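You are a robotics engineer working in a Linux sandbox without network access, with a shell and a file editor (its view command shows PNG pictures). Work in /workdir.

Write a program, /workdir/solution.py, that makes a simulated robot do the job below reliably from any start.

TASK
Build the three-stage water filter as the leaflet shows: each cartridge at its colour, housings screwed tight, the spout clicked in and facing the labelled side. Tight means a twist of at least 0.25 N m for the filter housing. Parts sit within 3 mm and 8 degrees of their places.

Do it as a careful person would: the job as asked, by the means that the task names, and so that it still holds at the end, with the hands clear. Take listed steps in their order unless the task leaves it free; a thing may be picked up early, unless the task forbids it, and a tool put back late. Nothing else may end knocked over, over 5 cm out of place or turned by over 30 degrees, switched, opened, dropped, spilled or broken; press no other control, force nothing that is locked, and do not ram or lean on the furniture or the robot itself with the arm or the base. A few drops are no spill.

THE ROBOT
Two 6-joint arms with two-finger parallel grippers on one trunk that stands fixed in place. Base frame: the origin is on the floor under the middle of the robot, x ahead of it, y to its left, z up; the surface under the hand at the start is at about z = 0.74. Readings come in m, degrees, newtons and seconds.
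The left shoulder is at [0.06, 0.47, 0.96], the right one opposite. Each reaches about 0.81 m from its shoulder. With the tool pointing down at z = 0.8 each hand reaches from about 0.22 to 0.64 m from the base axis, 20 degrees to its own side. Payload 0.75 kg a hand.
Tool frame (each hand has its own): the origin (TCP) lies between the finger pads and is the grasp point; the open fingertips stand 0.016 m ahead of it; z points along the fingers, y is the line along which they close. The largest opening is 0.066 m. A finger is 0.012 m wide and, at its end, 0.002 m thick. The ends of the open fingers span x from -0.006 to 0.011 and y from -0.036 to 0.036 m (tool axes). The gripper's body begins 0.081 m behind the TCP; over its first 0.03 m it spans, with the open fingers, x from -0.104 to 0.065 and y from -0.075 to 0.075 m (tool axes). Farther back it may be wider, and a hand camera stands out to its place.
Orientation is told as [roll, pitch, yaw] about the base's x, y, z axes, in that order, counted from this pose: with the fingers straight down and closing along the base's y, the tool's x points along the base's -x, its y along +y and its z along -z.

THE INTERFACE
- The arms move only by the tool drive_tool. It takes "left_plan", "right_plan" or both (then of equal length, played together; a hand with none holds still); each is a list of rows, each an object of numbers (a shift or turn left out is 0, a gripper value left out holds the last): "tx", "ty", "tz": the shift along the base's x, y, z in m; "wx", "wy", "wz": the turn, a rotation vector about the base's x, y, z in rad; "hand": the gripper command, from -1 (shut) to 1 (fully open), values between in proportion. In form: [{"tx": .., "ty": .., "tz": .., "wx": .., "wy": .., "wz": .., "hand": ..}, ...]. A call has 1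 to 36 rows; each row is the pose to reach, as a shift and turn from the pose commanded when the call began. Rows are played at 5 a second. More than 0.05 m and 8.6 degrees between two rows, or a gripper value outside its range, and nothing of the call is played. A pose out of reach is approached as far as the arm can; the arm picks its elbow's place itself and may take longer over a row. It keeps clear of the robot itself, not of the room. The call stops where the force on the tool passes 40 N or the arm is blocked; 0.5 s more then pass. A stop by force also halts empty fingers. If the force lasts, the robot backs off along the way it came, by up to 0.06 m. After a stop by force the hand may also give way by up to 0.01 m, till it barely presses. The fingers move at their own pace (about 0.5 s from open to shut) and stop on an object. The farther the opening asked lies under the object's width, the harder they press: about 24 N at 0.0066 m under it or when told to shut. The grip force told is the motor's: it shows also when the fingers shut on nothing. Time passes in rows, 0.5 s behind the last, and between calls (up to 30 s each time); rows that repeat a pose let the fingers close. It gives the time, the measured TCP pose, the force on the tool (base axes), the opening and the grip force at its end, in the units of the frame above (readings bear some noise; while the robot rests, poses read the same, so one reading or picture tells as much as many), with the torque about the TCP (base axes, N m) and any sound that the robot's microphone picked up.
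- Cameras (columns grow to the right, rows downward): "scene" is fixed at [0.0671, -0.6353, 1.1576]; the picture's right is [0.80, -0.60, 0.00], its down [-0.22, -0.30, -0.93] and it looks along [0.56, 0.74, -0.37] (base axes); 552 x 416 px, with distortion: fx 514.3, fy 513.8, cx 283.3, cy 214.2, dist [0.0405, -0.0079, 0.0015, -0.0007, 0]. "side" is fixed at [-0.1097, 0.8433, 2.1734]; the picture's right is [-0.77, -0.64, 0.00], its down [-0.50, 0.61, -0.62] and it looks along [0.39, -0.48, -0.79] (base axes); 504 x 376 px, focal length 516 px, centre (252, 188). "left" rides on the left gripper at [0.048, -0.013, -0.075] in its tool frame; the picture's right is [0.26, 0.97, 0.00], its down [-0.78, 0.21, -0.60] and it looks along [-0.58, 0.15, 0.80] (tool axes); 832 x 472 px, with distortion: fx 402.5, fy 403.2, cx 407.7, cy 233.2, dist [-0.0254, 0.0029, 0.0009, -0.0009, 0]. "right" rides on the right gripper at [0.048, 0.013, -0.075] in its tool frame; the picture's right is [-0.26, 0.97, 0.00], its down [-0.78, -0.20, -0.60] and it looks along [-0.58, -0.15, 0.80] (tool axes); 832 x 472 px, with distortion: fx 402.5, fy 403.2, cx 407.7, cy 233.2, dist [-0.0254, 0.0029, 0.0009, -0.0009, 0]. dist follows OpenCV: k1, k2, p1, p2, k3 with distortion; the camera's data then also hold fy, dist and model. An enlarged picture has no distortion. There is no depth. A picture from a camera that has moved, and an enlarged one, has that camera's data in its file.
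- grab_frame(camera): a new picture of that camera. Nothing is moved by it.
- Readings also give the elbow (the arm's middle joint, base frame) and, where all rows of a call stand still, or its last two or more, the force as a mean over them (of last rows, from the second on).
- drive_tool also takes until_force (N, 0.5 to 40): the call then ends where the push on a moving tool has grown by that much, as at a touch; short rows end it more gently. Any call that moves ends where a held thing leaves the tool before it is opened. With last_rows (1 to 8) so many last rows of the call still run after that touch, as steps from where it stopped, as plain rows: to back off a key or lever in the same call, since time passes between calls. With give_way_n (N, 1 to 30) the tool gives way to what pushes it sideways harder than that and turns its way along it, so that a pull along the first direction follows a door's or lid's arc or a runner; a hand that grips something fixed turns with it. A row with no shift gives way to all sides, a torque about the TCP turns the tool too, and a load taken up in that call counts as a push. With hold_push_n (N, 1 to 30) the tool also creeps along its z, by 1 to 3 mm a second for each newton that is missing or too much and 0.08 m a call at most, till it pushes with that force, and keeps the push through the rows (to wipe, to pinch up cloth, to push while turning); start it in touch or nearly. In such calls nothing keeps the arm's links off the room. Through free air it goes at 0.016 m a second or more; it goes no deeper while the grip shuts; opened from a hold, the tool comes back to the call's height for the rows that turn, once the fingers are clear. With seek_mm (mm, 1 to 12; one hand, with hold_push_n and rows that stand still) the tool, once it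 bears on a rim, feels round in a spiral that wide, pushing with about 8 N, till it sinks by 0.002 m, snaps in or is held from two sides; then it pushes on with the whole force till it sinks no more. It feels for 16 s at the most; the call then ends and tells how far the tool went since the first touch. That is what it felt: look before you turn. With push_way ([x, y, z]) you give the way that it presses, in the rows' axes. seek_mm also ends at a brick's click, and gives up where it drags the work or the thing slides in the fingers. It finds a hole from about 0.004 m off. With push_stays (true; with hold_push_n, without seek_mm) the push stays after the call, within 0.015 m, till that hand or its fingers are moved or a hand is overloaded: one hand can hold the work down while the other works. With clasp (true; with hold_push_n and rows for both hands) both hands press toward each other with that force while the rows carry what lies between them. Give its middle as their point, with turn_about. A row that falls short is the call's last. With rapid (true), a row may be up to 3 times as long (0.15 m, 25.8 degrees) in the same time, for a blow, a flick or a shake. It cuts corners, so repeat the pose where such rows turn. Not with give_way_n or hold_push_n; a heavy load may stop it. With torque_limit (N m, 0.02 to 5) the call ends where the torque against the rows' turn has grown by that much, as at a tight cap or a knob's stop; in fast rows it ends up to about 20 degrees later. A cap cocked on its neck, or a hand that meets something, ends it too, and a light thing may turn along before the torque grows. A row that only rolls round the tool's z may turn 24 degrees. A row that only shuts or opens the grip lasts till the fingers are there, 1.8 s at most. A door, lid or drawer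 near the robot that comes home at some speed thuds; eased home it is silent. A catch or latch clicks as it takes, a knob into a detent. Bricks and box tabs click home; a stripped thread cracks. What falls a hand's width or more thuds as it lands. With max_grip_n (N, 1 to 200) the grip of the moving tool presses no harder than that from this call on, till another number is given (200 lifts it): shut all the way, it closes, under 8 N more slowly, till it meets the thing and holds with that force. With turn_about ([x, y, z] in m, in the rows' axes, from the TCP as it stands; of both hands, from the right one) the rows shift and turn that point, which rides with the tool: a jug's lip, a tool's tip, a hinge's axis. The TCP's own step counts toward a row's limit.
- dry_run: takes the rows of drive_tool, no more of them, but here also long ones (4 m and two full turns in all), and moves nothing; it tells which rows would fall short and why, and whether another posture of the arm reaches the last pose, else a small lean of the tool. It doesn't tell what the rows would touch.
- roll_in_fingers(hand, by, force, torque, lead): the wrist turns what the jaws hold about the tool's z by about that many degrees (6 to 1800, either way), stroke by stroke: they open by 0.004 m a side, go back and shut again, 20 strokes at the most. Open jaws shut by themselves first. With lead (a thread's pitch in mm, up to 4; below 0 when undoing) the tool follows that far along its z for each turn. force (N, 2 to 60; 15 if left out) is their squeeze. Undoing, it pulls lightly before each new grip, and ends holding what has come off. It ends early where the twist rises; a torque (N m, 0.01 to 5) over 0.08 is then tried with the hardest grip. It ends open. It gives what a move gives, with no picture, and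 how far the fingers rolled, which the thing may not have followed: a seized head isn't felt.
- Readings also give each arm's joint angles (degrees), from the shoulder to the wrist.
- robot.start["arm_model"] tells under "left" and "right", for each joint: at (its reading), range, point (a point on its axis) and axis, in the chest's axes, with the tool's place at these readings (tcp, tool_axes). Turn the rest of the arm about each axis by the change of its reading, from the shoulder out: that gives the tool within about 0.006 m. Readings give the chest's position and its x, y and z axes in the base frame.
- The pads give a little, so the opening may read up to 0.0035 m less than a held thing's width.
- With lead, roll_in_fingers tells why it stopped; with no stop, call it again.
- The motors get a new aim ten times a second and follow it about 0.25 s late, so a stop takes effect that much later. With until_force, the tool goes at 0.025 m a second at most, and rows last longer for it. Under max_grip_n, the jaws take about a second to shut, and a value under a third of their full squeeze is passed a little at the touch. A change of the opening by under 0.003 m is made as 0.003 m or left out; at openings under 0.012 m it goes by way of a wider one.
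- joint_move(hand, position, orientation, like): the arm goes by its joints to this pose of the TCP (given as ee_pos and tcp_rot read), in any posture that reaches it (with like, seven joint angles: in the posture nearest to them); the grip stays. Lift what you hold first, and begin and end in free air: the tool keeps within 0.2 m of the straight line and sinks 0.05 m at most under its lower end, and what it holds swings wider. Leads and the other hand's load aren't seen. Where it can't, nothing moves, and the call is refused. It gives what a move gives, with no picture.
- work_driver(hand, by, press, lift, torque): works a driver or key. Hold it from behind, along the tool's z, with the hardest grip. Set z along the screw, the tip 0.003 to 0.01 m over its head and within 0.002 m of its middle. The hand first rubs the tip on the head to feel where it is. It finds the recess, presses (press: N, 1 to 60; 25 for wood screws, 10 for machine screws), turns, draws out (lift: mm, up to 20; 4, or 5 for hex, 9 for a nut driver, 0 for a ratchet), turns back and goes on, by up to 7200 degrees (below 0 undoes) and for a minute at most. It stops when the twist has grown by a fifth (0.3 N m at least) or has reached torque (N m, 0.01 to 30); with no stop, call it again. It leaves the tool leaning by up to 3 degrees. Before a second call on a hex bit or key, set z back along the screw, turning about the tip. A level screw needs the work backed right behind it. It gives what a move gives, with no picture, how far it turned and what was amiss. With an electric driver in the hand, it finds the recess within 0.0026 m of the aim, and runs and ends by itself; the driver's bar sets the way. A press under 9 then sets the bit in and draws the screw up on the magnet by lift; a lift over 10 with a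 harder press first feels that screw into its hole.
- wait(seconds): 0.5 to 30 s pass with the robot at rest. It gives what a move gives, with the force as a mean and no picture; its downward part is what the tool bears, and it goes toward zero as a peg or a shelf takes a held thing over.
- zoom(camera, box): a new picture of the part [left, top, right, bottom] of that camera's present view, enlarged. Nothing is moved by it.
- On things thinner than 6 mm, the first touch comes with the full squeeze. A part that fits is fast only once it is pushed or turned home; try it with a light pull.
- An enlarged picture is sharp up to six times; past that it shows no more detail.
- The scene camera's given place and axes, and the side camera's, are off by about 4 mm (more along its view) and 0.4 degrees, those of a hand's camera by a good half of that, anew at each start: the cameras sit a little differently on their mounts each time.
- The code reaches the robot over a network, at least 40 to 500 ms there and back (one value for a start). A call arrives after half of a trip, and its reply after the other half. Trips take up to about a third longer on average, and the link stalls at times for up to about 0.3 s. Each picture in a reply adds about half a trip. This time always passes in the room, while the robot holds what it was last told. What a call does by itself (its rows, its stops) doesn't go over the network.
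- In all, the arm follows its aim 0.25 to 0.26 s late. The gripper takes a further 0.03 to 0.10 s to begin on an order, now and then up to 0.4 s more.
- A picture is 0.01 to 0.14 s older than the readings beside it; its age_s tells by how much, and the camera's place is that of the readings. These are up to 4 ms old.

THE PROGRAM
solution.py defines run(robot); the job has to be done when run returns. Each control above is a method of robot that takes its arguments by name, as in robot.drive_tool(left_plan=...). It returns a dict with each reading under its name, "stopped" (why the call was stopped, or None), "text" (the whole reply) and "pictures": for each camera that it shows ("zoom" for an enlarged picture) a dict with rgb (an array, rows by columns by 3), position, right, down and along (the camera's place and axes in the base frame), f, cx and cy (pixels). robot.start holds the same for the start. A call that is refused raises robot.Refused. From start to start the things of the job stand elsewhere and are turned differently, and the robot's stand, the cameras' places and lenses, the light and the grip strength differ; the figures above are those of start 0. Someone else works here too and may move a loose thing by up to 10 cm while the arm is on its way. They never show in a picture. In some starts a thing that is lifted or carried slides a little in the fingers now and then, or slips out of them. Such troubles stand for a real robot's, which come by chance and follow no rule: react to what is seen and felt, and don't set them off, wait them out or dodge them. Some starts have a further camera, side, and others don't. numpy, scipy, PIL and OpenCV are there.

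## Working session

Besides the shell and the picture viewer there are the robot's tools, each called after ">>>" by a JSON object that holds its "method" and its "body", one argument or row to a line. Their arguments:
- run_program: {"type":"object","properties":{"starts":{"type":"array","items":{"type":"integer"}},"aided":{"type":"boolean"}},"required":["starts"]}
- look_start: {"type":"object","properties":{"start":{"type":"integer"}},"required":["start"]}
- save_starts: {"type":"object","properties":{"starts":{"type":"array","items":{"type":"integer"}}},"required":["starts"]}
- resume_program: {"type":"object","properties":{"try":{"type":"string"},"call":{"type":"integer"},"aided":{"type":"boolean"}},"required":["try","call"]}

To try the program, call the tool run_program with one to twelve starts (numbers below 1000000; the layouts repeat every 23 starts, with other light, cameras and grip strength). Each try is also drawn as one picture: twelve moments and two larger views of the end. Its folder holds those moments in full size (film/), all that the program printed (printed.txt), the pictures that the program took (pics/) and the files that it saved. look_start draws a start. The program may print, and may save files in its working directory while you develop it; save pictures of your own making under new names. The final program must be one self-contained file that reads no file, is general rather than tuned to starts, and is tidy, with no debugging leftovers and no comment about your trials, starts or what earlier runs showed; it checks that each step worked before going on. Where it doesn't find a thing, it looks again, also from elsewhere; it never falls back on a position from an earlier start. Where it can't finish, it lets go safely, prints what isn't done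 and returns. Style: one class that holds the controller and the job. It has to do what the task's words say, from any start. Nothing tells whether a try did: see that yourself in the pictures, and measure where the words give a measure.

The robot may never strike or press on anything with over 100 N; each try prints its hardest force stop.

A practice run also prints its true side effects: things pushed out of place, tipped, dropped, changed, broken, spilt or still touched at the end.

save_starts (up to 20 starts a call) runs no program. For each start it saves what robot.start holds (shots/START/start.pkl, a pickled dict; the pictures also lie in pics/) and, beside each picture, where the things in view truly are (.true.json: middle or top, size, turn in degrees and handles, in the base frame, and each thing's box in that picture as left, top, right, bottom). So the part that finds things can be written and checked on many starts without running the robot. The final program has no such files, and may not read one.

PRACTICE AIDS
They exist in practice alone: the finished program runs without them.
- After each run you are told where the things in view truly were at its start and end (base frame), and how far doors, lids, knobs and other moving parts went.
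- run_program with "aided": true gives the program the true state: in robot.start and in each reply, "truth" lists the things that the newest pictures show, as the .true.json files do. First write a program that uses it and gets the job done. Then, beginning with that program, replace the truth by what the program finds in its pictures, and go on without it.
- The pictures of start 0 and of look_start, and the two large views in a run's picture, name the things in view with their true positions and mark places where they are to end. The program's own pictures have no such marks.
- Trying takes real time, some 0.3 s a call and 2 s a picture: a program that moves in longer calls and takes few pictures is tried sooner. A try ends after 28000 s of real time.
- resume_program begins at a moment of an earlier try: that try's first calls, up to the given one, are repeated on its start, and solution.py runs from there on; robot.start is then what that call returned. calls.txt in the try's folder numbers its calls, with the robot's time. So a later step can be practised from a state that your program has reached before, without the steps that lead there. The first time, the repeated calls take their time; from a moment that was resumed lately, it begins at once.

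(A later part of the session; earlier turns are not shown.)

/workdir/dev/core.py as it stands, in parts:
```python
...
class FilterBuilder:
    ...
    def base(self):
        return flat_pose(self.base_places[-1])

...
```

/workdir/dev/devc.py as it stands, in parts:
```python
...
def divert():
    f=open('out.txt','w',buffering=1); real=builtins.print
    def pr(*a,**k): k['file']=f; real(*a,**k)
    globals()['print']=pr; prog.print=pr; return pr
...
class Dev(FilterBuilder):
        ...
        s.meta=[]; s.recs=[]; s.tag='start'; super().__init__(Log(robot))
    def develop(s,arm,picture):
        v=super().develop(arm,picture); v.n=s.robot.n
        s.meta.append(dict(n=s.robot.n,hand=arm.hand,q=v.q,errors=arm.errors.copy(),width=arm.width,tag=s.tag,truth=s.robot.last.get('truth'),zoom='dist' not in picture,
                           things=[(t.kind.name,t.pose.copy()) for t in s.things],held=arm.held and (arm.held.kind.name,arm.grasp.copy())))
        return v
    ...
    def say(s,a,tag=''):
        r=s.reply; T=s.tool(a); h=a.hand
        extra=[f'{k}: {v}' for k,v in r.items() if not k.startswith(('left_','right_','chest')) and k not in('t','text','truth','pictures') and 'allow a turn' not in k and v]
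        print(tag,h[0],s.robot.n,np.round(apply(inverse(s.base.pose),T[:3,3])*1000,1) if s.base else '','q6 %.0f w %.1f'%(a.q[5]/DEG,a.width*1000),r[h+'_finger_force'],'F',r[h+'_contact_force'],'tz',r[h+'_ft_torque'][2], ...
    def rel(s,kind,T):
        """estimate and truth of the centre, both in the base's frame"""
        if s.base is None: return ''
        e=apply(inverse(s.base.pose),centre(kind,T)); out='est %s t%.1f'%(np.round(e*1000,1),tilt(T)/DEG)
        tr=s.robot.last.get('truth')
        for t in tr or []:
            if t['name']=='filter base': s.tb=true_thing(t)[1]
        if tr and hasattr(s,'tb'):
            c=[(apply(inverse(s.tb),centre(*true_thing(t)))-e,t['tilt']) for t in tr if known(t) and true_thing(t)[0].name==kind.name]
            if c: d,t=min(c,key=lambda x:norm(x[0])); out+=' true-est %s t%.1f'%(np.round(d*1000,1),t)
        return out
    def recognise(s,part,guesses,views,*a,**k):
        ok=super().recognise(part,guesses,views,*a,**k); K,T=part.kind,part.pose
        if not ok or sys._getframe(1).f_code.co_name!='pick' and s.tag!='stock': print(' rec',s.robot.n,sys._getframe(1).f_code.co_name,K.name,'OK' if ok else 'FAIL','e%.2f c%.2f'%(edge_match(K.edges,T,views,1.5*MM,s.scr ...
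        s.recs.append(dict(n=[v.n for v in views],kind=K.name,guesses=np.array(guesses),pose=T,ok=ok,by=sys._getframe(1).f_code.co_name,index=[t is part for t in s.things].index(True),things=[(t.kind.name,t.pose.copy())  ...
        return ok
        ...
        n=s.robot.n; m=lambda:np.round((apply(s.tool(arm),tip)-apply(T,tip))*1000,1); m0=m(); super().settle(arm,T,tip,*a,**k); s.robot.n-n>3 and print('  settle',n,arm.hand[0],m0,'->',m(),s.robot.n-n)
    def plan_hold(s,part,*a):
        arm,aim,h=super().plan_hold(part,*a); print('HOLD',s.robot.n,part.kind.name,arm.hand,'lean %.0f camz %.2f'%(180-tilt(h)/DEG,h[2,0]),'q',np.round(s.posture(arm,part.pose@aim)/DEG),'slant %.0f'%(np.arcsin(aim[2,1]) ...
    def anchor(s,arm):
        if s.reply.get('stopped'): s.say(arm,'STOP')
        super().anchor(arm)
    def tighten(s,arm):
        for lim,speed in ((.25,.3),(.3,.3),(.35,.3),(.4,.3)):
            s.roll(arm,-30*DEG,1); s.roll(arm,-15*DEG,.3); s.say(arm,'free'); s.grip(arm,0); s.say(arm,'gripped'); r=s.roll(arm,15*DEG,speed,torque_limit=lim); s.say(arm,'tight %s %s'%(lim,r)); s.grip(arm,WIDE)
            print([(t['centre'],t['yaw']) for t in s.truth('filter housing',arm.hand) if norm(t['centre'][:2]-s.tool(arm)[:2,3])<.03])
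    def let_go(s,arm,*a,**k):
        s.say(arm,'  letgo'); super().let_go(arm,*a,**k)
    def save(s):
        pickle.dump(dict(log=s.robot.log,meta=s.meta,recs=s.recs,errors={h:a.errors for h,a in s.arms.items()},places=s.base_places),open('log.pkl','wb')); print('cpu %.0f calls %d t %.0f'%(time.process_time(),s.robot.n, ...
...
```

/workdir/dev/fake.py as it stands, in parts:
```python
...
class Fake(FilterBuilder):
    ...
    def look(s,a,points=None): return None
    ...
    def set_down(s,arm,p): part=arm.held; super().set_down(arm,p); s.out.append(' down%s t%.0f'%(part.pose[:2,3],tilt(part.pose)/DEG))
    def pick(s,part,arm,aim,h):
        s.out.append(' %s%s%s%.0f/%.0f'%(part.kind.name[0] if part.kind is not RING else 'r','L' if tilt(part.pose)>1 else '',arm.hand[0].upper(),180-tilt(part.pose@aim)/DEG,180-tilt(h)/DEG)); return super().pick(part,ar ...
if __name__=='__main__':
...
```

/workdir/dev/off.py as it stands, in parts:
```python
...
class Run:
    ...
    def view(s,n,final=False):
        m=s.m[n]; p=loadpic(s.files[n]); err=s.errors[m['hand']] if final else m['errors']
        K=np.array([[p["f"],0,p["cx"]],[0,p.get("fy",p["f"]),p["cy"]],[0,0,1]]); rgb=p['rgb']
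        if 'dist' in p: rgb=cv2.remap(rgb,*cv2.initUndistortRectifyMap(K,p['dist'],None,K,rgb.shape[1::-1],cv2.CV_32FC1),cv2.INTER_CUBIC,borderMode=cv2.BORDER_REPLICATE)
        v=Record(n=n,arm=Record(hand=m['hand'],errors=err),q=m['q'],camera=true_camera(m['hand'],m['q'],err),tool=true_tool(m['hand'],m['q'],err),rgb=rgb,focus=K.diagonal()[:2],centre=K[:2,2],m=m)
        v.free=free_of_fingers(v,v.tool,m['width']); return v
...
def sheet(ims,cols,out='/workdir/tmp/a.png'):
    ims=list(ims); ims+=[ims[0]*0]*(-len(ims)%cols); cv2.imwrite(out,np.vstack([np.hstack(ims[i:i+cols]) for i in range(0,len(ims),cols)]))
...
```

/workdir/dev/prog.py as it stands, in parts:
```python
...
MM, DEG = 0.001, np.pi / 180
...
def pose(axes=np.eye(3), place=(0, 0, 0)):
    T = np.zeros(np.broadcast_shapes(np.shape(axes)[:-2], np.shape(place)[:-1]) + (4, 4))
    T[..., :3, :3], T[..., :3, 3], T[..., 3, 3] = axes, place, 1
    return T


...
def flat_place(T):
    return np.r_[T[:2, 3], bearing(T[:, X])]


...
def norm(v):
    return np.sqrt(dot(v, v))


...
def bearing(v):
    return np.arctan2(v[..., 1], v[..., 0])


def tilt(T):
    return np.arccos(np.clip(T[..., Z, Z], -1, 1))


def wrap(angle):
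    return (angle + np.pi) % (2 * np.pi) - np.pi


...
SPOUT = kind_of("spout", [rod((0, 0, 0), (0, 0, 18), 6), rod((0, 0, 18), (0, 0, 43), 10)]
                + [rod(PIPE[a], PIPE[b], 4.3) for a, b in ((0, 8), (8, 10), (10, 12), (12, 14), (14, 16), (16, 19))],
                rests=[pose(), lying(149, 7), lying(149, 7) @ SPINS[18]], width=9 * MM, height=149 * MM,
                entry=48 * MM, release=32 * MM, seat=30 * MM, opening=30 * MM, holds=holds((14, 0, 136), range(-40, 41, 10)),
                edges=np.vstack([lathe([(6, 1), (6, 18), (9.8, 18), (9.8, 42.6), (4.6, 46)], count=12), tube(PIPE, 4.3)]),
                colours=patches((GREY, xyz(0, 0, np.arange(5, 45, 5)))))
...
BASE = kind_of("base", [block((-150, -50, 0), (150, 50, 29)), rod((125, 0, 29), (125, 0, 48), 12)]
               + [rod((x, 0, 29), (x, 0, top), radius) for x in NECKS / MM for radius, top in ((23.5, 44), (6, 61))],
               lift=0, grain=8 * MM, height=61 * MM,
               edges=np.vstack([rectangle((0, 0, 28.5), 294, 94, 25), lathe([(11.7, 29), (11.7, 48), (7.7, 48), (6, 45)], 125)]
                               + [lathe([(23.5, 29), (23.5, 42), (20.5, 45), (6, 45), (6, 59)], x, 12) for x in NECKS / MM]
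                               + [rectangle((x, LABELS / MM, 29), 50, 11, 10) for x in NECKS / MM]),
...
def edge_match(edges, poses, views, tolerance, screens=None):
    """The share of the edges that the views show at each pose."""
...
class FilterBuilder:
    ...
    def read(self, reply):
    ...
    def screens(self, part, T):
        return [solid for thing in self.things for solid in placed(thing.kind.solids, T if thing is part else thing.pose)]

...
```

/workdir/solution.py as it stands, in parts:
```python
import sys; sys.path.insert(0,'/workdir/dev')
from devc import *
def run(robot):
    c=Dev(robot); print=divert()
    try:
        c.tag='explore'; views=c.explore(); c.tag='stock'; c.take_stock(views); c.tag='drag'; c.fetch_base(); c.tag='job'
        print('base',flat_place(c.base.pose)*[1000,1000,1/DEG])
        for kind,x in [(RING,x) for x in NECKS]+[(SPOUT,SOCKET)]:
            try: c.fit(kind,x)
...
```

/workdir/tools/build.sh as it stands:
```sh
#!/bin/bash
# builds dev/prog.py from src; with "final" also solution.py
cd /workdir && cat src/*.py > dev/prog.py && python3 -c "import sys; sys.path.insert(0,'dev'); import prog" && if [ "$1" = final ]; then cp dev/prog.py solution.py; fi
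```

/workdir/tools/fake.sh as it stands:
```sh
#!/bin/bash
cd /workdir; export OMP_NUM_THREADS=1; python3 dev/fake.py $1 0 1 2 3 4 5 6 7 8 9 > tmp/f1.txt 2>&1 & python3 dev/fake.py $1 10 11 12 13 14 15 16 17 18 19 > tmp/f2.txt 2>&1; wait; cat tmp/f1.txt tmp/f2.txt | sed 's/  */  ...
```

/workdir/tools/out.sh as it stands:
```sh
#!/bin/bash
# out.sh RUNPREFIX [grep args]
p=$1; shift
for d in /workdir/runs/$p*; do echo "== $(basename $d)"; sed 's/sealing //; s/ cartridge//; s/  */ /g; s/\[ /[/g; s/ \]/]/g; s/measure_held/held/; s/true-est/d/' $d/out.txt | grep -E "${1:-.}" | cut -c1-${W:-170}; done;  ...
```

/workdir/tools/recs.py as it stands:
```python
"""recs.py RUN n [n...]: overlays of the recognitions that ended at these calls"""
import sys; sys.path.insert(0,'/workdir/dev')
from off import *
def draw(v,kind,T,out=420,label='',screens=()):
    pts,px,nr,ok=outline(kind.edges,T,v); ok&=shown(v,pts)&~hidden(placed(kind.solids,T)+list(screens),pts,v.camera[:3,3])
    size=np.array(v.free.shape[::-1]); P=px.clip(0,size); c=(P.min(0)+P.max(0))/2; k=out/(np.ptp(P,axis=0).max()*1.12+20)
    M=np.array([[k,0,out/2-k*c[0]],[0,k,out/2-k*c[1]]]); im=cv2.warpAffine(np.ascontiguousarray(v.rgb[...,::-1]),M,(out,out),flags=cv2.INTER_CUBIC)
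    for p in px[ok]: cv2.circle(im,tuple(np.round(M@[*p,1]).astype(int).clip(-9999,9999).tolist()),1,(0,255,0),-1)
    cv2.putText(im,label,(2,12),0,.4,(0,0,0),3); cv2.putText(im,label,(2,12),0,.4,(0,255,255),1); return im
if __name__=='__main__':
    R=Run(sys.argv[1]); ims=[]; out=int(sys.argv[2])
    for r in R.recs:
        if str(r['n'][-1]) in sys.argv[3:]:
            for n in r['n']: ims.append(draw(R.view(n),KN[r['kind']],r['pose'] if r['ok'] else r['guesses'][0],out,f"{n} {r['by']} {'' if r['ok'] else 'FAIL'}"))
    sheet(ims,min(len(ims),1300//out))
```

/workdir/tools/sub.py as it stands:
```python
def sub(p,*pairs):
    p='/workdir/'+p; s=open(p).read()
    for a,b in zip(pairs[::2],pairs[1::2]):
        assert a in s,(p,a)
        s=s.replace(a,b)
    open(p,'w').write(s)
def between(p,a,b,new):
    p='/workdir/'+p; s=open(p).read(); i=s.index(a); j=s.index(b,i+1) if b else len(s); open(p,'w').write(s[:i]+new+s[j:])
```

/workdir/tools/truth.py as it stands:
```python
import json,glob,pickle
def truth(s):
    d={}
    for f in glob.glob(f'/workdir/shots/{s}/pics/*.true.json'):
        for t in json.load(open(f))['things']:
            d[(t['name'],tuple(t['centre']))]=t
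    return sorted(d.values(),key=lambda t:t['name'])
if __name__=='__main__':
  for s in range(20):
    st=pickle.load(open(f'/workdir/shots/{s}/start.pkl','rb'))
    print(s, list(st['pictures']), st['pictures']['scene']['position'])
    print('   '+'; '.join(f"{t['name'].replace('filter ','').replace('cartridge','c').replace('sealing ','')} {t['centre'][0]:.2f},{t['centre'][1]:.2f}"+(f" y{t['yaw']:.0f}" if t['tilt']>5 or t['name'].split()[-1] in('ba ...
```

```bash
cd /workdir && cat > tmp/e.py <<'E'
import sys; sys.path.insert(0,'tools')
from sub import *
sub('dev/devc.py','''    def develop(s,arm,picture):''','''    def read(s,r):
        s.reply=r
        if r.get('heard'): print('HEARD',s.robot.n,r['heard'])
        return super().read(r)
    def persist(s,step,*a):
        s.tag={'take_stock':'explore','fetch_base':'drag'}.get(step.__name__,'job'); ok=super().persist(step,*a)
        print('STEP',s.robot.n,a[0].kind.name if a else step.__name__,'ok' if ok else 'FAILED','t%.0f'%s.reply['t'],'' if a else np.round(flat_place(s.base.pose)*[1000,1000,1/DEG]),'' if a else 'trust %s'%np.sort([x.trust for x in s.sightings])[:4]); return ok
    def note_base(s,v):
        ok=super().note_base(v)
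        if not ok and s.base or ok and s.sightings[-1].trust<.45: print(' note',s.robot.n,ok and '%.2f'%s.sightings[-1].trust)
        return ok
    def search(s,part): print('SEARCH',s.robot.n,part.kind.name); super().search(part)
    def plan_slide(s):
        arm,T,pull=p=super().plan_slide(); print('SLIDE',s.robot.n,np.round(flat_place(s.base.pose)*[1000,1000,1/DEG]),arm.hand[0],'%.0f@%.0f l%.0f drag %d'%(norm(pull)*1000,bearing(pull)/DEG,180-tilt(T)/DEG,s.drag)); return p
    def measure_held(s,arm):
        super().measure_held(arm)
        if s.robot.start.get('truth'):
            v=s.look(arm); B=s.base.pose; print('  basecheck',s.robot.n,*['%.2f'%edge_match(BASE.edges,B@pose(place=d),[v],1.5*MM,s.screens(s.base,B@pose(place=d))) for d in ([0,0,0],[.006,0,0],[0,.006,0],[.03,0,0],[.084,0,0])])
    def stroke(s,arm,seat,span,speed,limit):
        r=super().stroke(arm,seat,span,speed,limit); s.strokes.append('%s%s'%(limit,'!' if r else '')); return r
    def screw(s,*a):
        s.strokes=[]; r=super().screw(*a); print('SCREW',s.robot.n,r,*s.strokes); return r
    def click(s,*a):
        n=s.robot.n; r=super().click(*a); print('CLICK',n,s.robot.n,r,[round(e['r']['right_contact_force'][2]) for e in s.robot.log[n:]]); return r
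    def press_ring(s,*a): print('PRESS',s.robot.n); super().press_ring(*a)
    def develop(s,arm,picture):''','''    def plan_hold(s,part,*a):
        arm,aim,h=super().plan_hold(part,*a); print''','''    def pick(s,part,arm,aim,h):
        print''','; return arm,aim,h','; return super().pick(part,arm,aim,h)',"if s.reply.get('stopped'):","if s.reply.get('stopped') and 'torque' not in s.reply['stopped']:",
"s.tag!='stock'","s.tag!='explore'","        s.say(arm,'  letgo'); super()","        super()",
"out='est %s t%.1f'%(np.round(e*1000,1),tilt(T)/DEG)","out='est %s t%.1f'%(np.round(e*1000,1),tilt(T)/DEG)+(' yaw %.1f'%(wrap(bearing(T[:,X])-bearing(s.base.pose[:,X])+np.pi/2)/DEG) if kind is SPOUT else '')")
between('dev/devc.py','    def tighten','    def let_go','')
open('solution.py','w').write('''import sys; sys.path.insert(0,'/workdir/dev')
from devc import *
def run(robot):
    print=divert(); c=Dev(robot)
    try: c.run()
    except Exception: print(traceback.format_exc())
    finally: c.save()
''')
E
python3 tmp/e.py && cp solution.py dev/devsol.py && python3 -c "import solution"; df -h /workdir | tail -1; du -sh runs
```

```text
/dev/vda        252G  2.5G   79G   3% /
871M	runs
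```

>>> {"method": "run_program", "body": {
  "starts": [1,2,3,5,6,7],
  "aided": true
}}

```text
start 1: the program ran to its end; ended at 1643 s after 626 calls; force stops 0; side effects: none; picture: runs/026_start1/film.png
truly, at the start (base frame, m): filter base middle [0.523, 0.011, 0.77], turned -13.0 degrees; sealing ring middle [0.476, 0.309, 0.753], turned -81.0 degrees; white filter cartridge middle [0.634, 0.432, 0.79], turned -81.0 degrees; sealing ring middle [0.563, 0.324, 0.753], turned -81.0 degrees; black filter cartridge middle [0.461, 0.403, 0.79], turned -81.0 degrees; sealing ring middle [0.65, 0.338, 0.753], turned -81.0 degrees; orange filter cartridge middle [0.547, 0.417, 0.79], turned -81.0 degrees; filter housing middle [0.465, -0.304, 0.772], turned 87.0 degrees; filter housing middle [0.566, -0.239, 0.801], turned -87.0 degrees; filter housing middle [0.654, -0.234, 0.801], turned -87.0 degrees; filter spout middle [0.57, -0.339, 0.818], turned -87.0 degrees
truly, at the end (base frame, m): filter base middle [0.334, -0.012, 0.77], turned -59.0 degrees; sealing ring middle [0.278, 0.081, 0.771], turned -117.0 degrees; white filter cartridge middle [0.278, 0.079, 0.831], turned -139.0 degrees; sealing ring middle [0.321, 0.008, 0.771], turned -123.0 degrees; black filter cartridge middle [0.321, 0.007, 0.831], turned -103.0 degrees; sealing ring middle [0.365, -0.064, 0.771], turned -178.0 degrees; orange filter cartridge middle [0.364, -0.063, 0.831], turned -157.0 degrees; filter housing middle [0.317, -0.31, 0.797], turned 62.0 degrees; filter housing middle [0.278, 0.08, 0.831], turned -76.0 degrees; filter housing middle [0.321, 0.008, 0.831], turned -27.0 degrees; filter spout middle [0.57, -0.339, 0.818], turned -87.0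 degrees; cartridge tray middle [0.555, 0.368, 0.747], turned -81.0 degrees; housing tray middle [0.568, -0.284, 0.751], turned -87.0 degrees

start 2: the program ran to its end; ended at 2538 s after 889 calls; force stops 3, the hardest at 47 N; side effects: none; picture: runs/026_start2/film.png
truly, at the start (base frame, m): filter base middle [0.565, 0.04, 0.77], turned 94.0 degrees; sealing ring middle [0.48, 0.319, 0.753], turned -93.0 degrees; white filter cartridge middle [0.66, 0.406, 0.79], turned -93.0 degrees; sealing ring middle [0.568, 0.315, 0.753], turned -93.0 degrees; black filter cartridge middle [0.484, 0.414, 0.79], turned -93.0 degrees; sealing ring middle [0.656, 0.311, 0.753], turned -93.0 degrees; orange filter cartridge middle [0.572, 0.41, 0.79], turned -93.0 degrees; filter housing middle [0.474, -0.239, 0.772], turned -103.0 degrees; filter housing middle [0.577, -0.221, 0.801], turned -93.0 degrees; filter housing middle [0.665, -0.225, 0.801], turned -93.0 degrees; filter spout middle [0.571, -0.321, 0.818], turned -93.0 degrees; cartridge tray middle [0.57, 0.36, 0.747], turned -93.0 degrees; housing tray middle [0.575, -0.266, 0.751], turned -93.0 degrees
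truly, at the end (base frame, m): filter base middle [0.339, 0.011, 0.77], turned -130.0 degrees; sealing ring middle [0.409, 0.093, 0.771], turned -118.0 degrees; white filter cartridge middle [0.583, 0.016, 0.759], turned 177.0 degrees; sealing ring middle [0.355, 0.029, 0.771], turned -129.0 degrees; black filter cartridge middle [0.355, 0.028, 0.831], turned -142.0 degrees; sealing ring middle [0.301, -0.035, 0.771], turned -145.0 degrees; orange filter cartridge middle [0.301, -0.035, 0.831], turned -119.0 degrees; filter housing middle [0.485, -0.503, 0.797], turned -31.0 degrees; filter housing middle [0.408, 0.094, 0.831], turned 110.0 degrees; filter housing middle [0.355, 0.029, 0.831], turned -50.0 degrees; filter spout middle [0.571, -0.321, 0.818], turned -93.0 degrees; cartridge tray middle [0.57, 0.36, 0.747], turned -92.0 degrees; housing tray middle [0.575, -0.266, 0.751], turned -93.0 degrees

start 3: the program ran to its end; ended at 1422 s after 568 calls; force stops 0; side effects: none; picture: runs/026_start3/film.png
truly, at the start (base frame, m): filter base middle [0.52, -0.016, 0.77], turned 179.0 degrees; sealing ring middle [0.458, 0.225, 0.753], turned -98.0 degrees; white filter cartridge middle [0.646, 0.293, 0.79], turned -98.0 degrees; sealing ring middle [0.545, 0.212, 0.753], turned -98.0 degrees; black filter cartridge middle [0.472, 0.319, 0.79], turned -98.0 degrees; sealing ring middle [0.632, 0.199, 0.753], turned -98.0 degrees; orange filter cartridge middle [0.559, 0.306, 0.79], turned -98.0 degrees; filter housing middle [0.402, -0.327, 0.768], turned 83.0 degrees; filter housing middle [0.582, -0.312, 0.801], turned -94.0 degrees; filter housing middle [0.67, -0.319, 0.801], turned -94.0 degrees; filter spout middle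 [0.574, -0.412, 0.818], turned -94.0 degrees; cartridge tray middle [0.552, 0.256, 0.747], turned -98.0 degrees; housing tray middle [0.579, -0.357, 0.751], turned -94.0 degrees
truly, at the end (base frame, m): filter base middle [0.326, -0.012, 0.77], turned -121.0 degrees; sealing ring middle [0.381, 0.082, 0.771], turned -116.0 degrees; white filter cartridge middle [0.382, 0.082, 0.831], turned -139.0 degrees; sealing ring middle [0.339, 0.008, 0.771], turned -128.0 degrees; black filter cartridge middle [0.339, 0.009, 0.831], turned -135.0 degrees; sealing ring middle [0.296, -0.062, 0.771], turned -138.0 degrees; orange filter cartridge middle [0.296, -0.063, 0.831], turned 165.0 degrees; filter housing middle [0.295, -0.063, 0.831], turned 163.0 degrees; filter housing middle [0.382, 0.081, 0.831], turned -30.0 degrees; filter housing middle [0.339, 0.009, 0.831], turned -48.0 degrees; filter spout middle [0.237, -0.104, 0.846], turned -120.0 degrees; housing tray middle [0.577, -0.358, 0.751], turned -95.0 degrees; cartridge tray middle [0.551, 0.256, 0.747], turned -98.0 degrees

start 5: the program ran to its end; ended at 1171 s after 446 calls; force stops 0; side effects: none; picture: runs/026_start5/film.png
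truly, at the start (base frame, m): filter base middle [0.484, -0.076, 0.77], turned 11.0 degrees; sealing ring middle [0.46, 0.239, 0.753], turned -93.0 degrees; white filter cartridge middle [0.64, 0.325, 0.79], turned -93.0 degrees; sealing ring middle [0.548, 0.234, 0.753], turned -93.0 degrees; black filter cartridge middle [0.465, 0.333, 0.79], turned -93.0 degrees; sealing ring middle [0.636, 0.23, 0.753], turned -93.0 degrees; orange filter cartridge middle [0.553, 0.329, 0.79], turned -93.0 degrees; filter housing middle [0.399, -0.311, 0.768], turned 97.0 degrees; filter housing middle [0.58, -0.317, 0.801], turned -91.0 degrees; filter housing middle [0.668, -0.319, 0.801], turned -91.0 degrees; filter spout middle [0.577, -0.417, 0.818], turned -91.0 degrees
truly, at the end (base frame, m): filter base middle [0.421, -0.068, 0.77], turned -36.0 degrees; sealing ring middle [0.46, 0.239, 0.753], turned -93.0 degrees; white filter cartridge middle [0.64, 0.325, 0.79], turned -93.0 degrees; sealing ring middle [0.548, 0.234, 0.753], turned -93.0 degrees; black filter cartridge middle [0.465, 0.333, 0.79], turned -93.0 degrees; sealing ring middle [0.636, 0.23, 0.753], turned -93.0 degrees; orange filter cartridge middle [0.553, 0.329, 0.79], turned -93.0 degrees; filter housing middle [0.399, -0.311, 0.768], turned 97.0 degrees; filter housing middle [0.58, -0.317, 0.801], turned -91.0 degrees; filter housing middle [0.668, -0.319, 0.801], turned -91.0 degrees; filter spout middle [0.577, -0.417, 0.818], turned -91.0 degrees; housing tray middle [0.579, -0.362, 0.751], turned -91.0 degrees; cartridge tray middle [0.55, 0.279, 0.747], turned -93.0 degrees

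start 6: the program ran to its end; ended at 3708 s after 1180 calls; force stops 0; side effects: none; picture: runs/026_start6/film.png
truly, at the start (base frame, m): filter base middle [0.522, 0.082, 0.77], turned -9.0 degrees; sealing ring middle [0.467, 0.291, 0.753], turned -94.0 degrees; white filter cartridge middle [0.65, 0.373, 0.79], turned -94.0 degrees; sealing ring middle [0.555, 0.285, 0.753], turned -94.0 degrees; black filter cartridge middle [0.474, 0.386, 0.79], turned -94.0 degrees; sealing ring middle [0.643, 0.278, 0.753], turned -94.0 degrees; orange filter cartridge middle [0.562, 0.379, 0.79], turned -94.0 degrees; filter housing middle [0.471, -0.286, 0.772], turned 84.0 degrees; filter housing middle [0.573, -0.222, 0.801], turned -96.0 degrees; filter housing middle [0.661, -0.232, 0.801], turned -96.0 degrees; filter spout middle [0.561, -0.321, 0.818], turned -96.0 degrees
truly, at the end (base frame, m): filter base middle [0.351, 0.006, 0.77], turned -52.0 degrees; sealing ring middle [0.283, 0.09, 0.771], turned -130.0 degrees; white filter cartridge middle [0.284, 0.091, 0.831], turned -179.0 degrees; sealing ring middle [0.336, 0.025, 0.771], turned -12.0 degrees; black filter cartridge middle [0.335, 0.025, 0.831], turned -137.0 degrees; sealing ring middle [0.387, -0.041, 0.771], turned -143.0 degrees; orange filter cartridge middle [0.387, -0.04, 0.831], turned -98.0 degrees; filter housing middle [0.471, -0.286, 0.772], turned 85.0 degrees; filter housing middle [0.284, 0.091, 0.831], turned -46.0 degrees; filter housing middle [0.336, 0.024, 0.831], turned 44.0 degrees; filter spout middle [0.561, -0.321, 0.818], turned -96.0 degrees; cartridge tray middle [0.558, 0.33, 0.747], turned -94.0 degrees; housing tray middle [0.568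, -0.267, 0.751], turned -96.0 degrees

start 7: the program ran to its end; ended at 2180 s after 789 calls; force stops 0; side effects: none; picture: runs/026_start7/film.png
truly, at the start (base frame, m): filter base middle [0.599, 0.035, 0.77], turned 71.0 degrees; sealing ring middle [0.464, 0.331, 0.753], turned -94.0 degrees; white filter cartridge middle [0.646, 0.414, 0.79], turned -94.0 degrees; sealing ring middle [0.552, 0.325, 0.753], turned -94.0 degrees; black filter cartridge middle [0.47, 0.426, 0.79], turned -94.0 degrees; sealing ring middle [0.64, 0.319, 0.753], turned -94.0 degrees; orange filter cartridge middle [0.558, 0.42, 0.79], turned -94.0 degrees; filter housing middle [0.492, -0.257, 0.772], turned 2.0 degrees; filter housing middle [0.546, -0.24, 0.801], turned -98.0 degrees; filter housing middle [0.634, -0.252, 0.801], turned -98.0 degrees; filter spout middle [0.532, -0.339, 0.818], turned -98.0 degrees; cartridge tray middle [0.555, 0.37, 0.747], turned -94.0 degrees; housing tray middle [0.541, -0.285, 0.751], turned -98.0 degrees
truly, at the end (base frame, m): filter base middle [0.331, 0.013, 0.77], turned -63.0 degrees; sealing ring middle [0.282, 0.109, 0.771], turned -132.0 degrees; white filter cartridge middle [0.282, 0.109, 0.831], turned -152.0 degrees; sealing ring middle [0.32, 0.034, 0.771], turned -137.0 degrees; black filter cartridge middle [0.32, 0.034, 0.831], turned -137.0 degrees; sealing ring middle [0.358, -0.041, 0.771], turned -138.0 degrees; orange filter cartridge middle [0.359, -0.04, 0.831], turned -132.0 degrees; filter housing middle [0.267, -0.476, 0.798], turned -110.0 degrees; filter housing middle [0.282, 0.109, 0.831], turned -13.0 degrees; filter housing middle [0.32, 0.034, 0.831], turned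 -49.0 degrees; filter spout middle [0.532, -0.347, 0.818], turned -84.0 degrees; housing tray middle [0.542, -0.285, 0.751], turned -98.0 degrees; cartridge tray middle [0.555, 0.37, 0.747], turned -94.0 degrees
```

```bash
cd /workdir && W=130 tools/out.sh 026 'Trying|FAIL|STOP|HEARD|SEARCH|SCREW|CLICK|PRESS|note|STEP.*(stock|base)|Trace' | awk '{k=$0; gsub(/[0-9.-]+/,"",k); if (/^==/) delete c; if (c[k]++<3) print}'
```

```text
== 026_start1
 note 28 False
 note 55 False
STEP 58 take_stock ok t144 [524. 8. -13.] trust [0.82 0.89 0.9 0.91]
 note 68 False
STEP 135 fetch_base ok t364 [336. -14. -60.] trust [0.7 0.8 0.83 0.84]
SCREW 348 True 0.15 0.15 0.15! 0.4!
SCREW 408 True 0.15 0.15 0.15! 0.4!
 rec 419 pick housing FAIL e0.08 c0.00 est [318.9 -37.9 30.2] t90.3 d [28.4 85.9 1.8] t90.0
Trying again, since the housing is no longer where it was.
 rec 431 inspect housing FAIL e0.16 c0.03 est [318.9 -37.9 30.2] t90.3 d [28.4 85.9 1.8] t90.0
 rec 431 spot housing FAIL e0.16 c0.03 est [318.9 -37.9 30.2] t90.3 d [28.4 85.9 1.8] t90.0
SEARCH 431 housing
 rec 453 held housing FAIL e0.47 c0.56 est [61.2 -1. 213.1] t0.4 d [0.2 0.2 0.9] t2.0
Trying again, since the housing isn't seen in the fingers.
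 rec 463 held housing FAIL e0.46 c0.61 est [60.6 0.8 210.9] t0.2 d [0.9 0.7 0.1] t2.0
Trying again, since the housing isn't seen in the fingers.
 rec 473 held housing FAIL e0.46 c0.59 est [60.1 -1.8 208.] t0.3 d [0.8 0.2 0.] t2.0
Trying again, since the housing isn't seen in the fingers.
STEP 619 housing FAILED t1627 
== 026_start2
STEP 56 take_stock ok t156 [571. 38. 94.] trust [0.93 0.94 0.94 0.95]
 note 67 False
 note 69 False
 note 94 False
STOP l 164 [58.3 20. 47.4] q6 -99 w 46.5 24.2 F [2.2, -8.6, 0.5] tz 0.05 stopped: stopped in row 10 (left hand): the force on the 
STOP l 175 [68.2 83.4 47.4] q6 -77 w 46.7 24.0 F [4.0, -15.2, 0.1] tz 0.36 stopped: stopped in row 23 (left hand): the force on th
STEP 224 fetch_base ok t674 [345. 10. -130.] trust [0.86 0.87 0.88 0.88]
 rec 404 held housing FAIL e0.37 c0.00 est [-106.2 1.4 206.7] t0.2 d [0.6 0. -19.7] t1.0
Trying again, since the housing isn't seen in the fingers.
 rec 414 held housing FAIL e0.38 c0.08 est [-109.2 0.1 209.6] t0.1 d [-6. -2.8 -19.6] t8.0
Trying again, since the housing isn't seen in the fingers.
 rec 424 held housing FAIL e0.39 c0.07 est [-109.2 1.7 208.1] t0.2 d [-6.6 -2.3 -20.1] t8.0
Trying again, since the housing isn't seen in the fingers.
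HEARD 488 thud
STOP r 488 [150.8 287.1 298.8] q6 -1 w 0.0 19.2 F [3.0, 0.6, 2.2] tz 0.08 stopped: stopped in row 15 (right hand): the held thing 
Trying again, since stopped in row 15 (right hand): the held thing left the tool; the commanded pose is now the measured one.
Trying again, since the housing isn't in the fingers.
 rec 511 inspect housing FAIL e0.21 c0.00 est [-109.9 -0.6 210.8] t0.2 d [167.6 99.9 -182.8] t90.0
 rec 511 spot housing FAIL e0.21 c0.00 est [-109.9 -0.6 210.8] t0.2 d [167.6 99.9 -182.8] t90.0
SEARCH 511 housing
 rec 519 spot housing FAIL e0.07 c0.00 est [-109.9 -0.6 210.8] t0.2 d [167.6 99.9 -182.8] t90.0
 rec 519 spot housing FAIL e0.07 c0.00 est [-109.9 -0.6 210.8] t0.2 d [167.6 99.9 -182.8] t90.0
STOP r 537 [100.9 79.6 30.2] q6 73 w 65.3 0.1 F [-0.8, -0.7, 0.8] tz 0.0 stopped: stopped in row 2 (right hand): the force on the 
Trying again, since stopped in row 2 (right hand): the force on the tool passed its limit at 47 N (the readings are from after the
 rec 551 inspect housing FAIL e0.08 c0.15 est [57. 98.8 27.3] t89.9 d [11.9 39.9 0.7] t90.0
SCREW 605 True 0.15 0.15 0.15! 0.4!
SCREW 672 True 0.15 0.15 0.15! 0.4!
 rec 682 inspect housing FAIL e0.11 c0.00 est [104.8 264.3 30.1] t90.5 d [-46.9 89.8 1.9] t90.0
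SEARCH 682 housing
STEP 881 housing FAILED t2508 
== 026_start3
STEP 55 take_stock ok t152 [520. -15. 179.] trust [0.91 0.92 0.96 0.96]
 note 78 False
 note 91 False
 note 114 False
STEP 128 fetch_base ok t391 [326. -10. -121.] trust [0.56 0.82 0.82 0.84]
SCREW 339 True 0.15 0.15 0.15! 0.4!
SCREW 396 True 0.15 0.15 0.15! 0.4!
SCREW 460 True 0.15 0.15 0.15! 0.4!
 rec 477 held spout FAIL e0.43 c0.60 est [125. 1.2 136.1] t0.2 yaw 0.0 d [-1. 6.8 -4.1] t7.0
Trying again, since the spout isn't seen in the fingers.
 rec 487 held spout FAIL e0.38 c0.64 est [125.2 0.3 137.] t0.2 yaw 0.2 d [-0.7 6.8 -3.] t7.0
Trying again, since the spout isn't seen in the fingers.
 rec 497 held spout FAIL e0.34 c0.55 est [124.2 1.2 137.7] t0.1 yaw 0.0 d [-1.4 10.8 -2.7] t10.0
Trying again, since the spout isn't seen in the fingers.
HEARD 560 snap
CLICK 551 561 True [-2, 3, 4, 5, 8, 11, 16, 19, 22, -6]
== 026_start5
 note 41 0.01
 note 43 0.35
 note 47 0.00
STEP 56 take_stock ok t140 [532. -35. 16.] trust [0. 0. 0. 0.]
Trying again, since the fingers missed the base's neck.
 rec 104 inspect base FAIL e0.14 c0.24 est [0. 0. 30.5] t0.0 d [-0. 0. 0.] t0.0
 rec 104 spot base FAIL e0.14 c0.24 est [0. 0. 30.5] t0.0 d [-0. 0. 0.] t0.0
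SEARCH 104 base
Trying again, since the fingers missed the base's neck.
 rec 128 inspect base FAIL e0.08 c0.25 est [0. 0. 30.5] t0.0 d [-0. 0. 0.] t0.0
 rec 128 spot base FAIL e0.08 c0.25 est [0. 0. 30.5] t0.0 d [-0. 0. 0.] t0.0
SEARCH 128 base
Trying again, since the fingers missed the base's neck.
 rec 154 inspect base FAIL e0.04 c0.25 est [0. 0. 30.5] t0.0 d [-0. 0. 0.] t0.0
 rec 154 spot base FAIL e0.04 c0.25 est [0. 0. 30.5] t0.0 d [-0. 0. 0.] t0.0
SEARCH 154 base
STEP 441 fetch_base FAILED t1162 [385. -53. -32.] trust [0. 0. 0. 0.]
== 026_start6
STEP 55 take_stock ok t146 [531. 85. -9.] trust [0.94 0.95 0.95 0.96]
 note 115 False
STEP 121 fetch_base ok t350 [360. 8. -51.] trust [0.82 0.84 0.89 0.89]
SCREW 322 True 0.15 0.15 0.15! 0.4!
SCREW 401 False 0.15 0.15! 0.4 0.4 0.35 0.3
SCREW 447 False 0.15 0.15 0.15 0.15 0.15
SCREW 496 False 0.15 0.15! 0.4 0.4 0.35 0.3
SCREW 541 False 0.15 0.15! 0.4 0.4 0.35 0.3
SCREW 594 False 0.15 0.15 0.15! 0.4 0.4 0.35 0.3
SCREW 650 False 0.15 0.15 0.15! 0.4 0.4 0.35 0.3
SCREW 691 False 0.15 0.15 0.15 0.15 0.15
SCREW 733 False 0.15 0.15 0.15 0.15 0.15
SCREW 1066 False 0.15 0.15 0.15 0.15! 0.4 0.4 0.35 0.3
SCREW 1115 False 0.15 0.15 0.15! 0.4 0.4 0.35 0.3
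SCREW 1175 False 0.15 0.15 0.15 0.15 0.15! 0.4 0.4 0.35 0.3
STEP 1175 housing FAILED t3699 
== 026_start7
STEP 57 take_stock ok t153 [603. 34. 70.] trust [0.78 0.87 0.92 0.94]
 note 68 False
 note 104 False
 note 162 False
STEP 181 fetch_base ok t534 [335. 14. -64.] trust [0.76 0.79 0.82 0.86]
STOP l 250 [33.1 -3.2 82.9] q6 -97 w 0.0 19.6 F [5.2, -7.4, -0.1] tz -0.01 stopped: stopped in row 19 (left hand): the held thing 
Trying again, since stopped in row 19 (left hand): the held thing left the tool; the commanded pose is now the measured one.
Trying again, since the ring isn't in the fingers.
 rec 273 inspect ring FAIL e0.20 c0.07 est [60.7 -1.4 64.9] t0.5 d [-7.8 12.6 -21.9] t23.0
 rec 273 spot ring FAIL e0.20 c0.07 est [60.7 -1.4 64.9] t0.5 d [-7.8 12.6 -21.9] t23.0
SEARCH 273 ring
 rec 280 spot ring FAIL e0.26 c0.09 est [60.7 -1.4 64.9] t0.5 d [-7.8 12.6 -21.9] t23.0
Trying again, since the ring isn't in the fingers.
 rec 314 inspect ring FAIL e0.03 c0.06 est [54.8 16.2 49.] t21.1 d [5.2 -17.5 -18.] t0.0
 rec 317 pick ring FAIL e0.43 c0.11 est [54.8 -8.1 43.6] t4.8 d [5.1 6.7 -12.6] t0.0
Trying again, since the ring is no longer where it was.
 rec 327 inspect ring FAIL e0.47 c0.21 est [54.8 -8.1 43.6] t4.8 d [5.1 6.7 -12.6] t0.0
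SCREW 475 True 0.15 0.15 0.15! 0.4!
SCREW 541 True 0.15 0.15 0.15! 0.4!
 rec 571 held housing FAIL e0.30 c0.43 est [58.7 -2.1 209.9] t0.1 d [-0. 7. 3.1] t1.0
Trying again, since the housing isn't seen in the fingers.
 rec 583 held housing FAIL e0.24 c0.43 est [58.8 0.2 209.] t0.0 d [0.3 7.9 3.] t1.0
Trying again, since the housing isn't seen in the fingers.
 rec 597 held housing FAIL e0.27 c0.45 est [60.7 -0.3 208.] t0.6 d [0.6 8.3 2.] t1.0
Trying again, since the housing isn't seen in the fingers.
STEP 784 housing FAILED t2166 
15:37
```

```bash
cd /workdir; W=150 tools/out.sh 026 'HOLD.*(hous|spout)|held (hous|spout)' | awk '{k=$0; gsub(/[0-9.-]+/,"",k); if (/^==|HOLD/) delete c; if (c[k]++<1) print}'
```

```text
== 026_start1
HOLD 292 housing right lean 20 camz -0.34 q [21. 36. 80. 15. 47. -40.] slant 0
 rec 304 held housing OK e0.65 c0.49 est [-110.4 -0.5 209.7] t0.6 d [0.5 0. 0.3] t1.0
HOLD 357 housing right lean 30 camz -0.50 q [21. 45. 66. 4. 38. -3.] slant 0
 rec 368 held housing OK e0.64 c0.54 est [-23.9 -2.2 208.8] t1.0 d [1.3 -0.5 0.2] t1.0
HOLD 417 housing right lean 50 camz -0.77 q [-2. 36. 109. 57. 50. 50.] slant 0
HOLD 443 housing right lean 70 camz -0.94 q [24. 32. 105. -12. 22. -153.] slant 0
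 rec 453 held housing FAIL e0.47 c0.56 est [61.2 -1. 213.1] t0.4 d [0.2 0.2 0.9] t2.0
== 026_start2
HOLD 393 housing right lean 40 camz -0.64 q [36. 40. 81. -48. 47. 88.] slant 0
 rec 404 held housing FAIL e0.37 c0.00 est [-106.2 1.4 206.7] t0.2 d [0.6 0. -19.7] t1.0
HOLD 532 housing right lean 60 camz -0.87 q [47. 30. 126. 142. 20. 74.] slant 0
HOLD 551 housing right lean 40 camz 0.64 q [58. 32. 129. -132. 37. 163.] slant 0
 rec 562 held housing OK e0.56 c0.75 est [-105.8 -0.9 206.1] t0.2 d [0.7 0.1 -0.1] t1.0
HOLD 614 housing right lean 30 camz -0.50 q [22. 50. 56. -1. 45. 2.] slant 0
 rec 626 held housing OK e0.66 c0.51 est [-25.3 -0.9 213.6] t1.3 d [0.5 0.9 0.4] t2.0
HOLD 693 housing right lean 90 camz -1.00 q [28. 55. 57. -8. 62. -45.] slant 0
 rec 709 held housing FAIL e0.41 c0.27 est [60.8 -0.5 211.4] t0.3 d [1. 1.5 0.6] t1.0
== 026_start3
HOLD 287 housing right lean 40 camz -0.64 q [29. 35. 89. -53. 46. 92.] slant 0
 rec 295 held housing OK e0.63 c0.62 est [-107.7 1.1 209.8] t0.4 d [-0.5 0.3 0.2] t0.0
HOLD 348 housing right lean 20 camz -0.34 q [15. 50. 54. -3. 56. -1.] slant 0
 rec 356 held housing OK e0.67 c0.48 est [-24. -0.4 207.9] t0.8 d [-0.2 -0.1 1.1] t0.0
HOLD 405 housing right lean 50 camz -0.77 q [-4. 29. 127. 63. 45. 35.] slant 0
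 rec 417 held housing OK e0.63 c0.60 est [59.9 -0.6 209.4] t1.2 d [0.7 0.8 0.6] t1.0
HOLD 468 spout right lean 0 camz 0.00 q [7. 38. 67. -3. 72. 10.] slant 0
 rec 477 held spout FAIL e0.43 c0.60 est [125. 1.2 136.1] t0.2 yaw 0.0 d [-1. 6.8 -4.1] t7.0
 rec 537 held spout OK e0.59 c0.31 est [124.6 3.2 139.1] t0.8 yaw -0.5 d [-0.2 0.3 -0.1] t0.0
== 026_start5
== 026_start6
HOLD 271 housing right lean 30 camz -0.50 q [29. 36. 83. -20. 39. 37.] slant 0
 rec 283 held housing OK e0.64 c0.57 est [-108.7 1. 213.7] t1.2 d [0.3 -0. 0.3] t1.0
HOLD 331 housing right lean 30 camz -0.50 q [20. 50. 57. 3. 46. -6.] slant 0
 rec 342 held housing OK e0.62 c0.54 est [-26.3 1.6 206.8] t1.0 d [1.1 0.3 0.2] t1.0
== 026_start7
HOLD 411 housing right lean 30 camz -0.50 q [34. 35. 86. -34. 48. 80.] slant 0
 rec 423 held housing OK e0.64 c0.56 est [-107.5 -0. 212.8] t1.3 d [-0.2 -0. 0.2] t1.0
HOLD 484 housing right lean 20 camz -0.34 q [22. 47. 60. -3. 54. 12.] slant 0
 rec 495 held housing OK e0.68 c0.48 est [-25.4 -0.6 206.6] t0.8 d [0.3 -0.1 1.4] t0.0
HOLD 550 housing right lean 90 camz 1.00 q [28. 30. 122. -116. 20. 52.] slant 0
 rec 571 held housing FAIL e0.30 c0.43 est [58.7 -2.1 209.9] t0.1 d [-0. 7. 3.1] t1.0
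15:42
```

```bash
cd /workdir && grep -h -B1 basecheck runs/026*/out.txt | grep -v '^--' | paste - - | awk '{k=$4; n=NF; a=$(n-4); m=0; for(i=n-3;i<=n;i++) if($i>m) m=$i; s[k]=s[k]" "a"/"m} END{for(k in s) print k, s[k]}' | cut -c1-420; grep -h 'measure_held' runs/026*/out.txt | grep -E 'cartridge|ring' | sed 's/.*held //; s/sealing //; s/ cartridge//; s/est.*true-est//; s/  */ /g' | awk '{printf "%s; ",$0} END{print ""}' | cut -c1-2000
```

```text
orange  0.10/0.11 0.37/0.19 0.55/0.33 0.17/0.14 0.24/0.22
sealing  0.44/0.22 0.58/0.42 0.55/0.28 0.45/0.27 0.36/0.36 0.39/0.39 0.45/0.31 0.47/0.47 0.47/0.47 0.50/0.30 0.51/0.35 0.62/0.51 0.50/0.27 0.56/0.41
white  0.37/0.28 0.43/0.41 0.64/0.49 0.35/0.32 0.44/0.34
spout  0.44/0.35
black  0.44/0.39 0.42/0.39 0.59/0.42 0.39/0.33 0.39/0.35
housing  0.00/0 0.00/0 0.43/0.44 0.00/0.02 0.00/0 0.15/0.06 0.00/0 0.00/0 0.00/0 0.00/0 0.00/0 0.00/0
ring OK e0.77 c0.65 [ 0.6 -0.1 -1.4] t1.0; ring OK e0.74 c0.62 [ 0.5 -0.3 -1.1] t1.0; ring OK e0.73 c0.62 [-0.1 0.4 -0.1] t2.0; white OK e0.76 c0.77 [0.3 0.3 0.1] t1.0; black OK e0.78 c0.76 [ 0.5 0.3 -0.5] t0.0; orange OK e0.76 c0.75 [-0.6 0.4 -0.3] t0.0; ring OK e0.76 c0.62 [ 0. -0.4 -0.9] t0.0; ring OK e0.77 c0.65 [-0.4 0.7 -0.4] t1.0; ring OK e0.78 c0.65 [ 0.1 1.1 -0.7] t1.0; white OK e0.76 c0.77 [ 0.6 0.2 -0.3] t1.0; black OK e0.78 c0.70 [-0.6 0.5 0.5] t0.0; orange OK e0.77 c0.77 [-0.5 0.6 0.3] t0.0; ring OK e0.78 c0.65 [-0.2 -0.5 -1.7] t1.0; ring OK e0.78 c0.65 [ 0.3 0.4 -0.6] t0.0; ring OK e0.78 c0.65 [-1.4 0.1 -1. ] t1.0; white OK e0.75 c0.77 [-0.6 0.7 0. ] t1.0; black OK e0.78 c0.77 [-0.7 0.5 0.6] t1.0; orange OK e0.78 c0.75 [-0.2 0.1 -0.2] t0.0; ring OK e0.76 c0.62 [-0.5 -0.8 -0.7] t1.0; ring OK e0.78 c0.65 [ 0.8 0.9 -0.9] t0.0; ring OK e0.78 c0.65 [ 1.1 1.6 -1.2] t1.0; white OK e0.74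 c0.65 [ 0.7 -0.5 -0.2] t1.0; black OK e0.78 c0.77 [0.2 0.9 0.8] t1.0; orange OK e0.75 c0.69 [-0.1 1.2 0.6] t0.0; ring OK e0.75 c0.62 [-1.2 0.9 -1.4] t0.0; ring OK e0.77 c0.65 [ 0. 0.2 -0.2] t1.0; white OK e0.76 c0.77 [-0.4 0.7 -0.2] t1.0; black OK e0.77 c0.77 [-0.7 0.9 0.2] t1.0; orange OK e0.77 c0.77 [-0.8 -0. 0.4] t1.0; 
```

```bash
cd /workdir && cat > tools/recs2.py <<'E'
"""recs2.py SIZE run:n ...: overlays across runs"""
import sys; sys.path[:0]=['/workdir/dev','/workdir/tools']
from recs import *
out=int(sys.argv[1]); ims=[]
for a in sys.argv[2:]:
    name,n=a.split(':'); R=Run(name); r=[r for r in R.recs if r['n'][-1]==int(n)][-1]
    for n in r['n']: ims.append(draw(R.view(n),KN[r['kind']],r['pose'] if r['ok'] else r['guesses'][0],out,f"{name} {n} {r['by']} {'' if r['ok'] else 'FAIL'}"))
sheet(ims,min(len(ims),1300//out))
E
python3 tools/recs2.py 420 026_start1:453 026_start2:404 026_start2:709 026_start3:477 026_start7:571 026_start3:417
```

```text
(no output)
```

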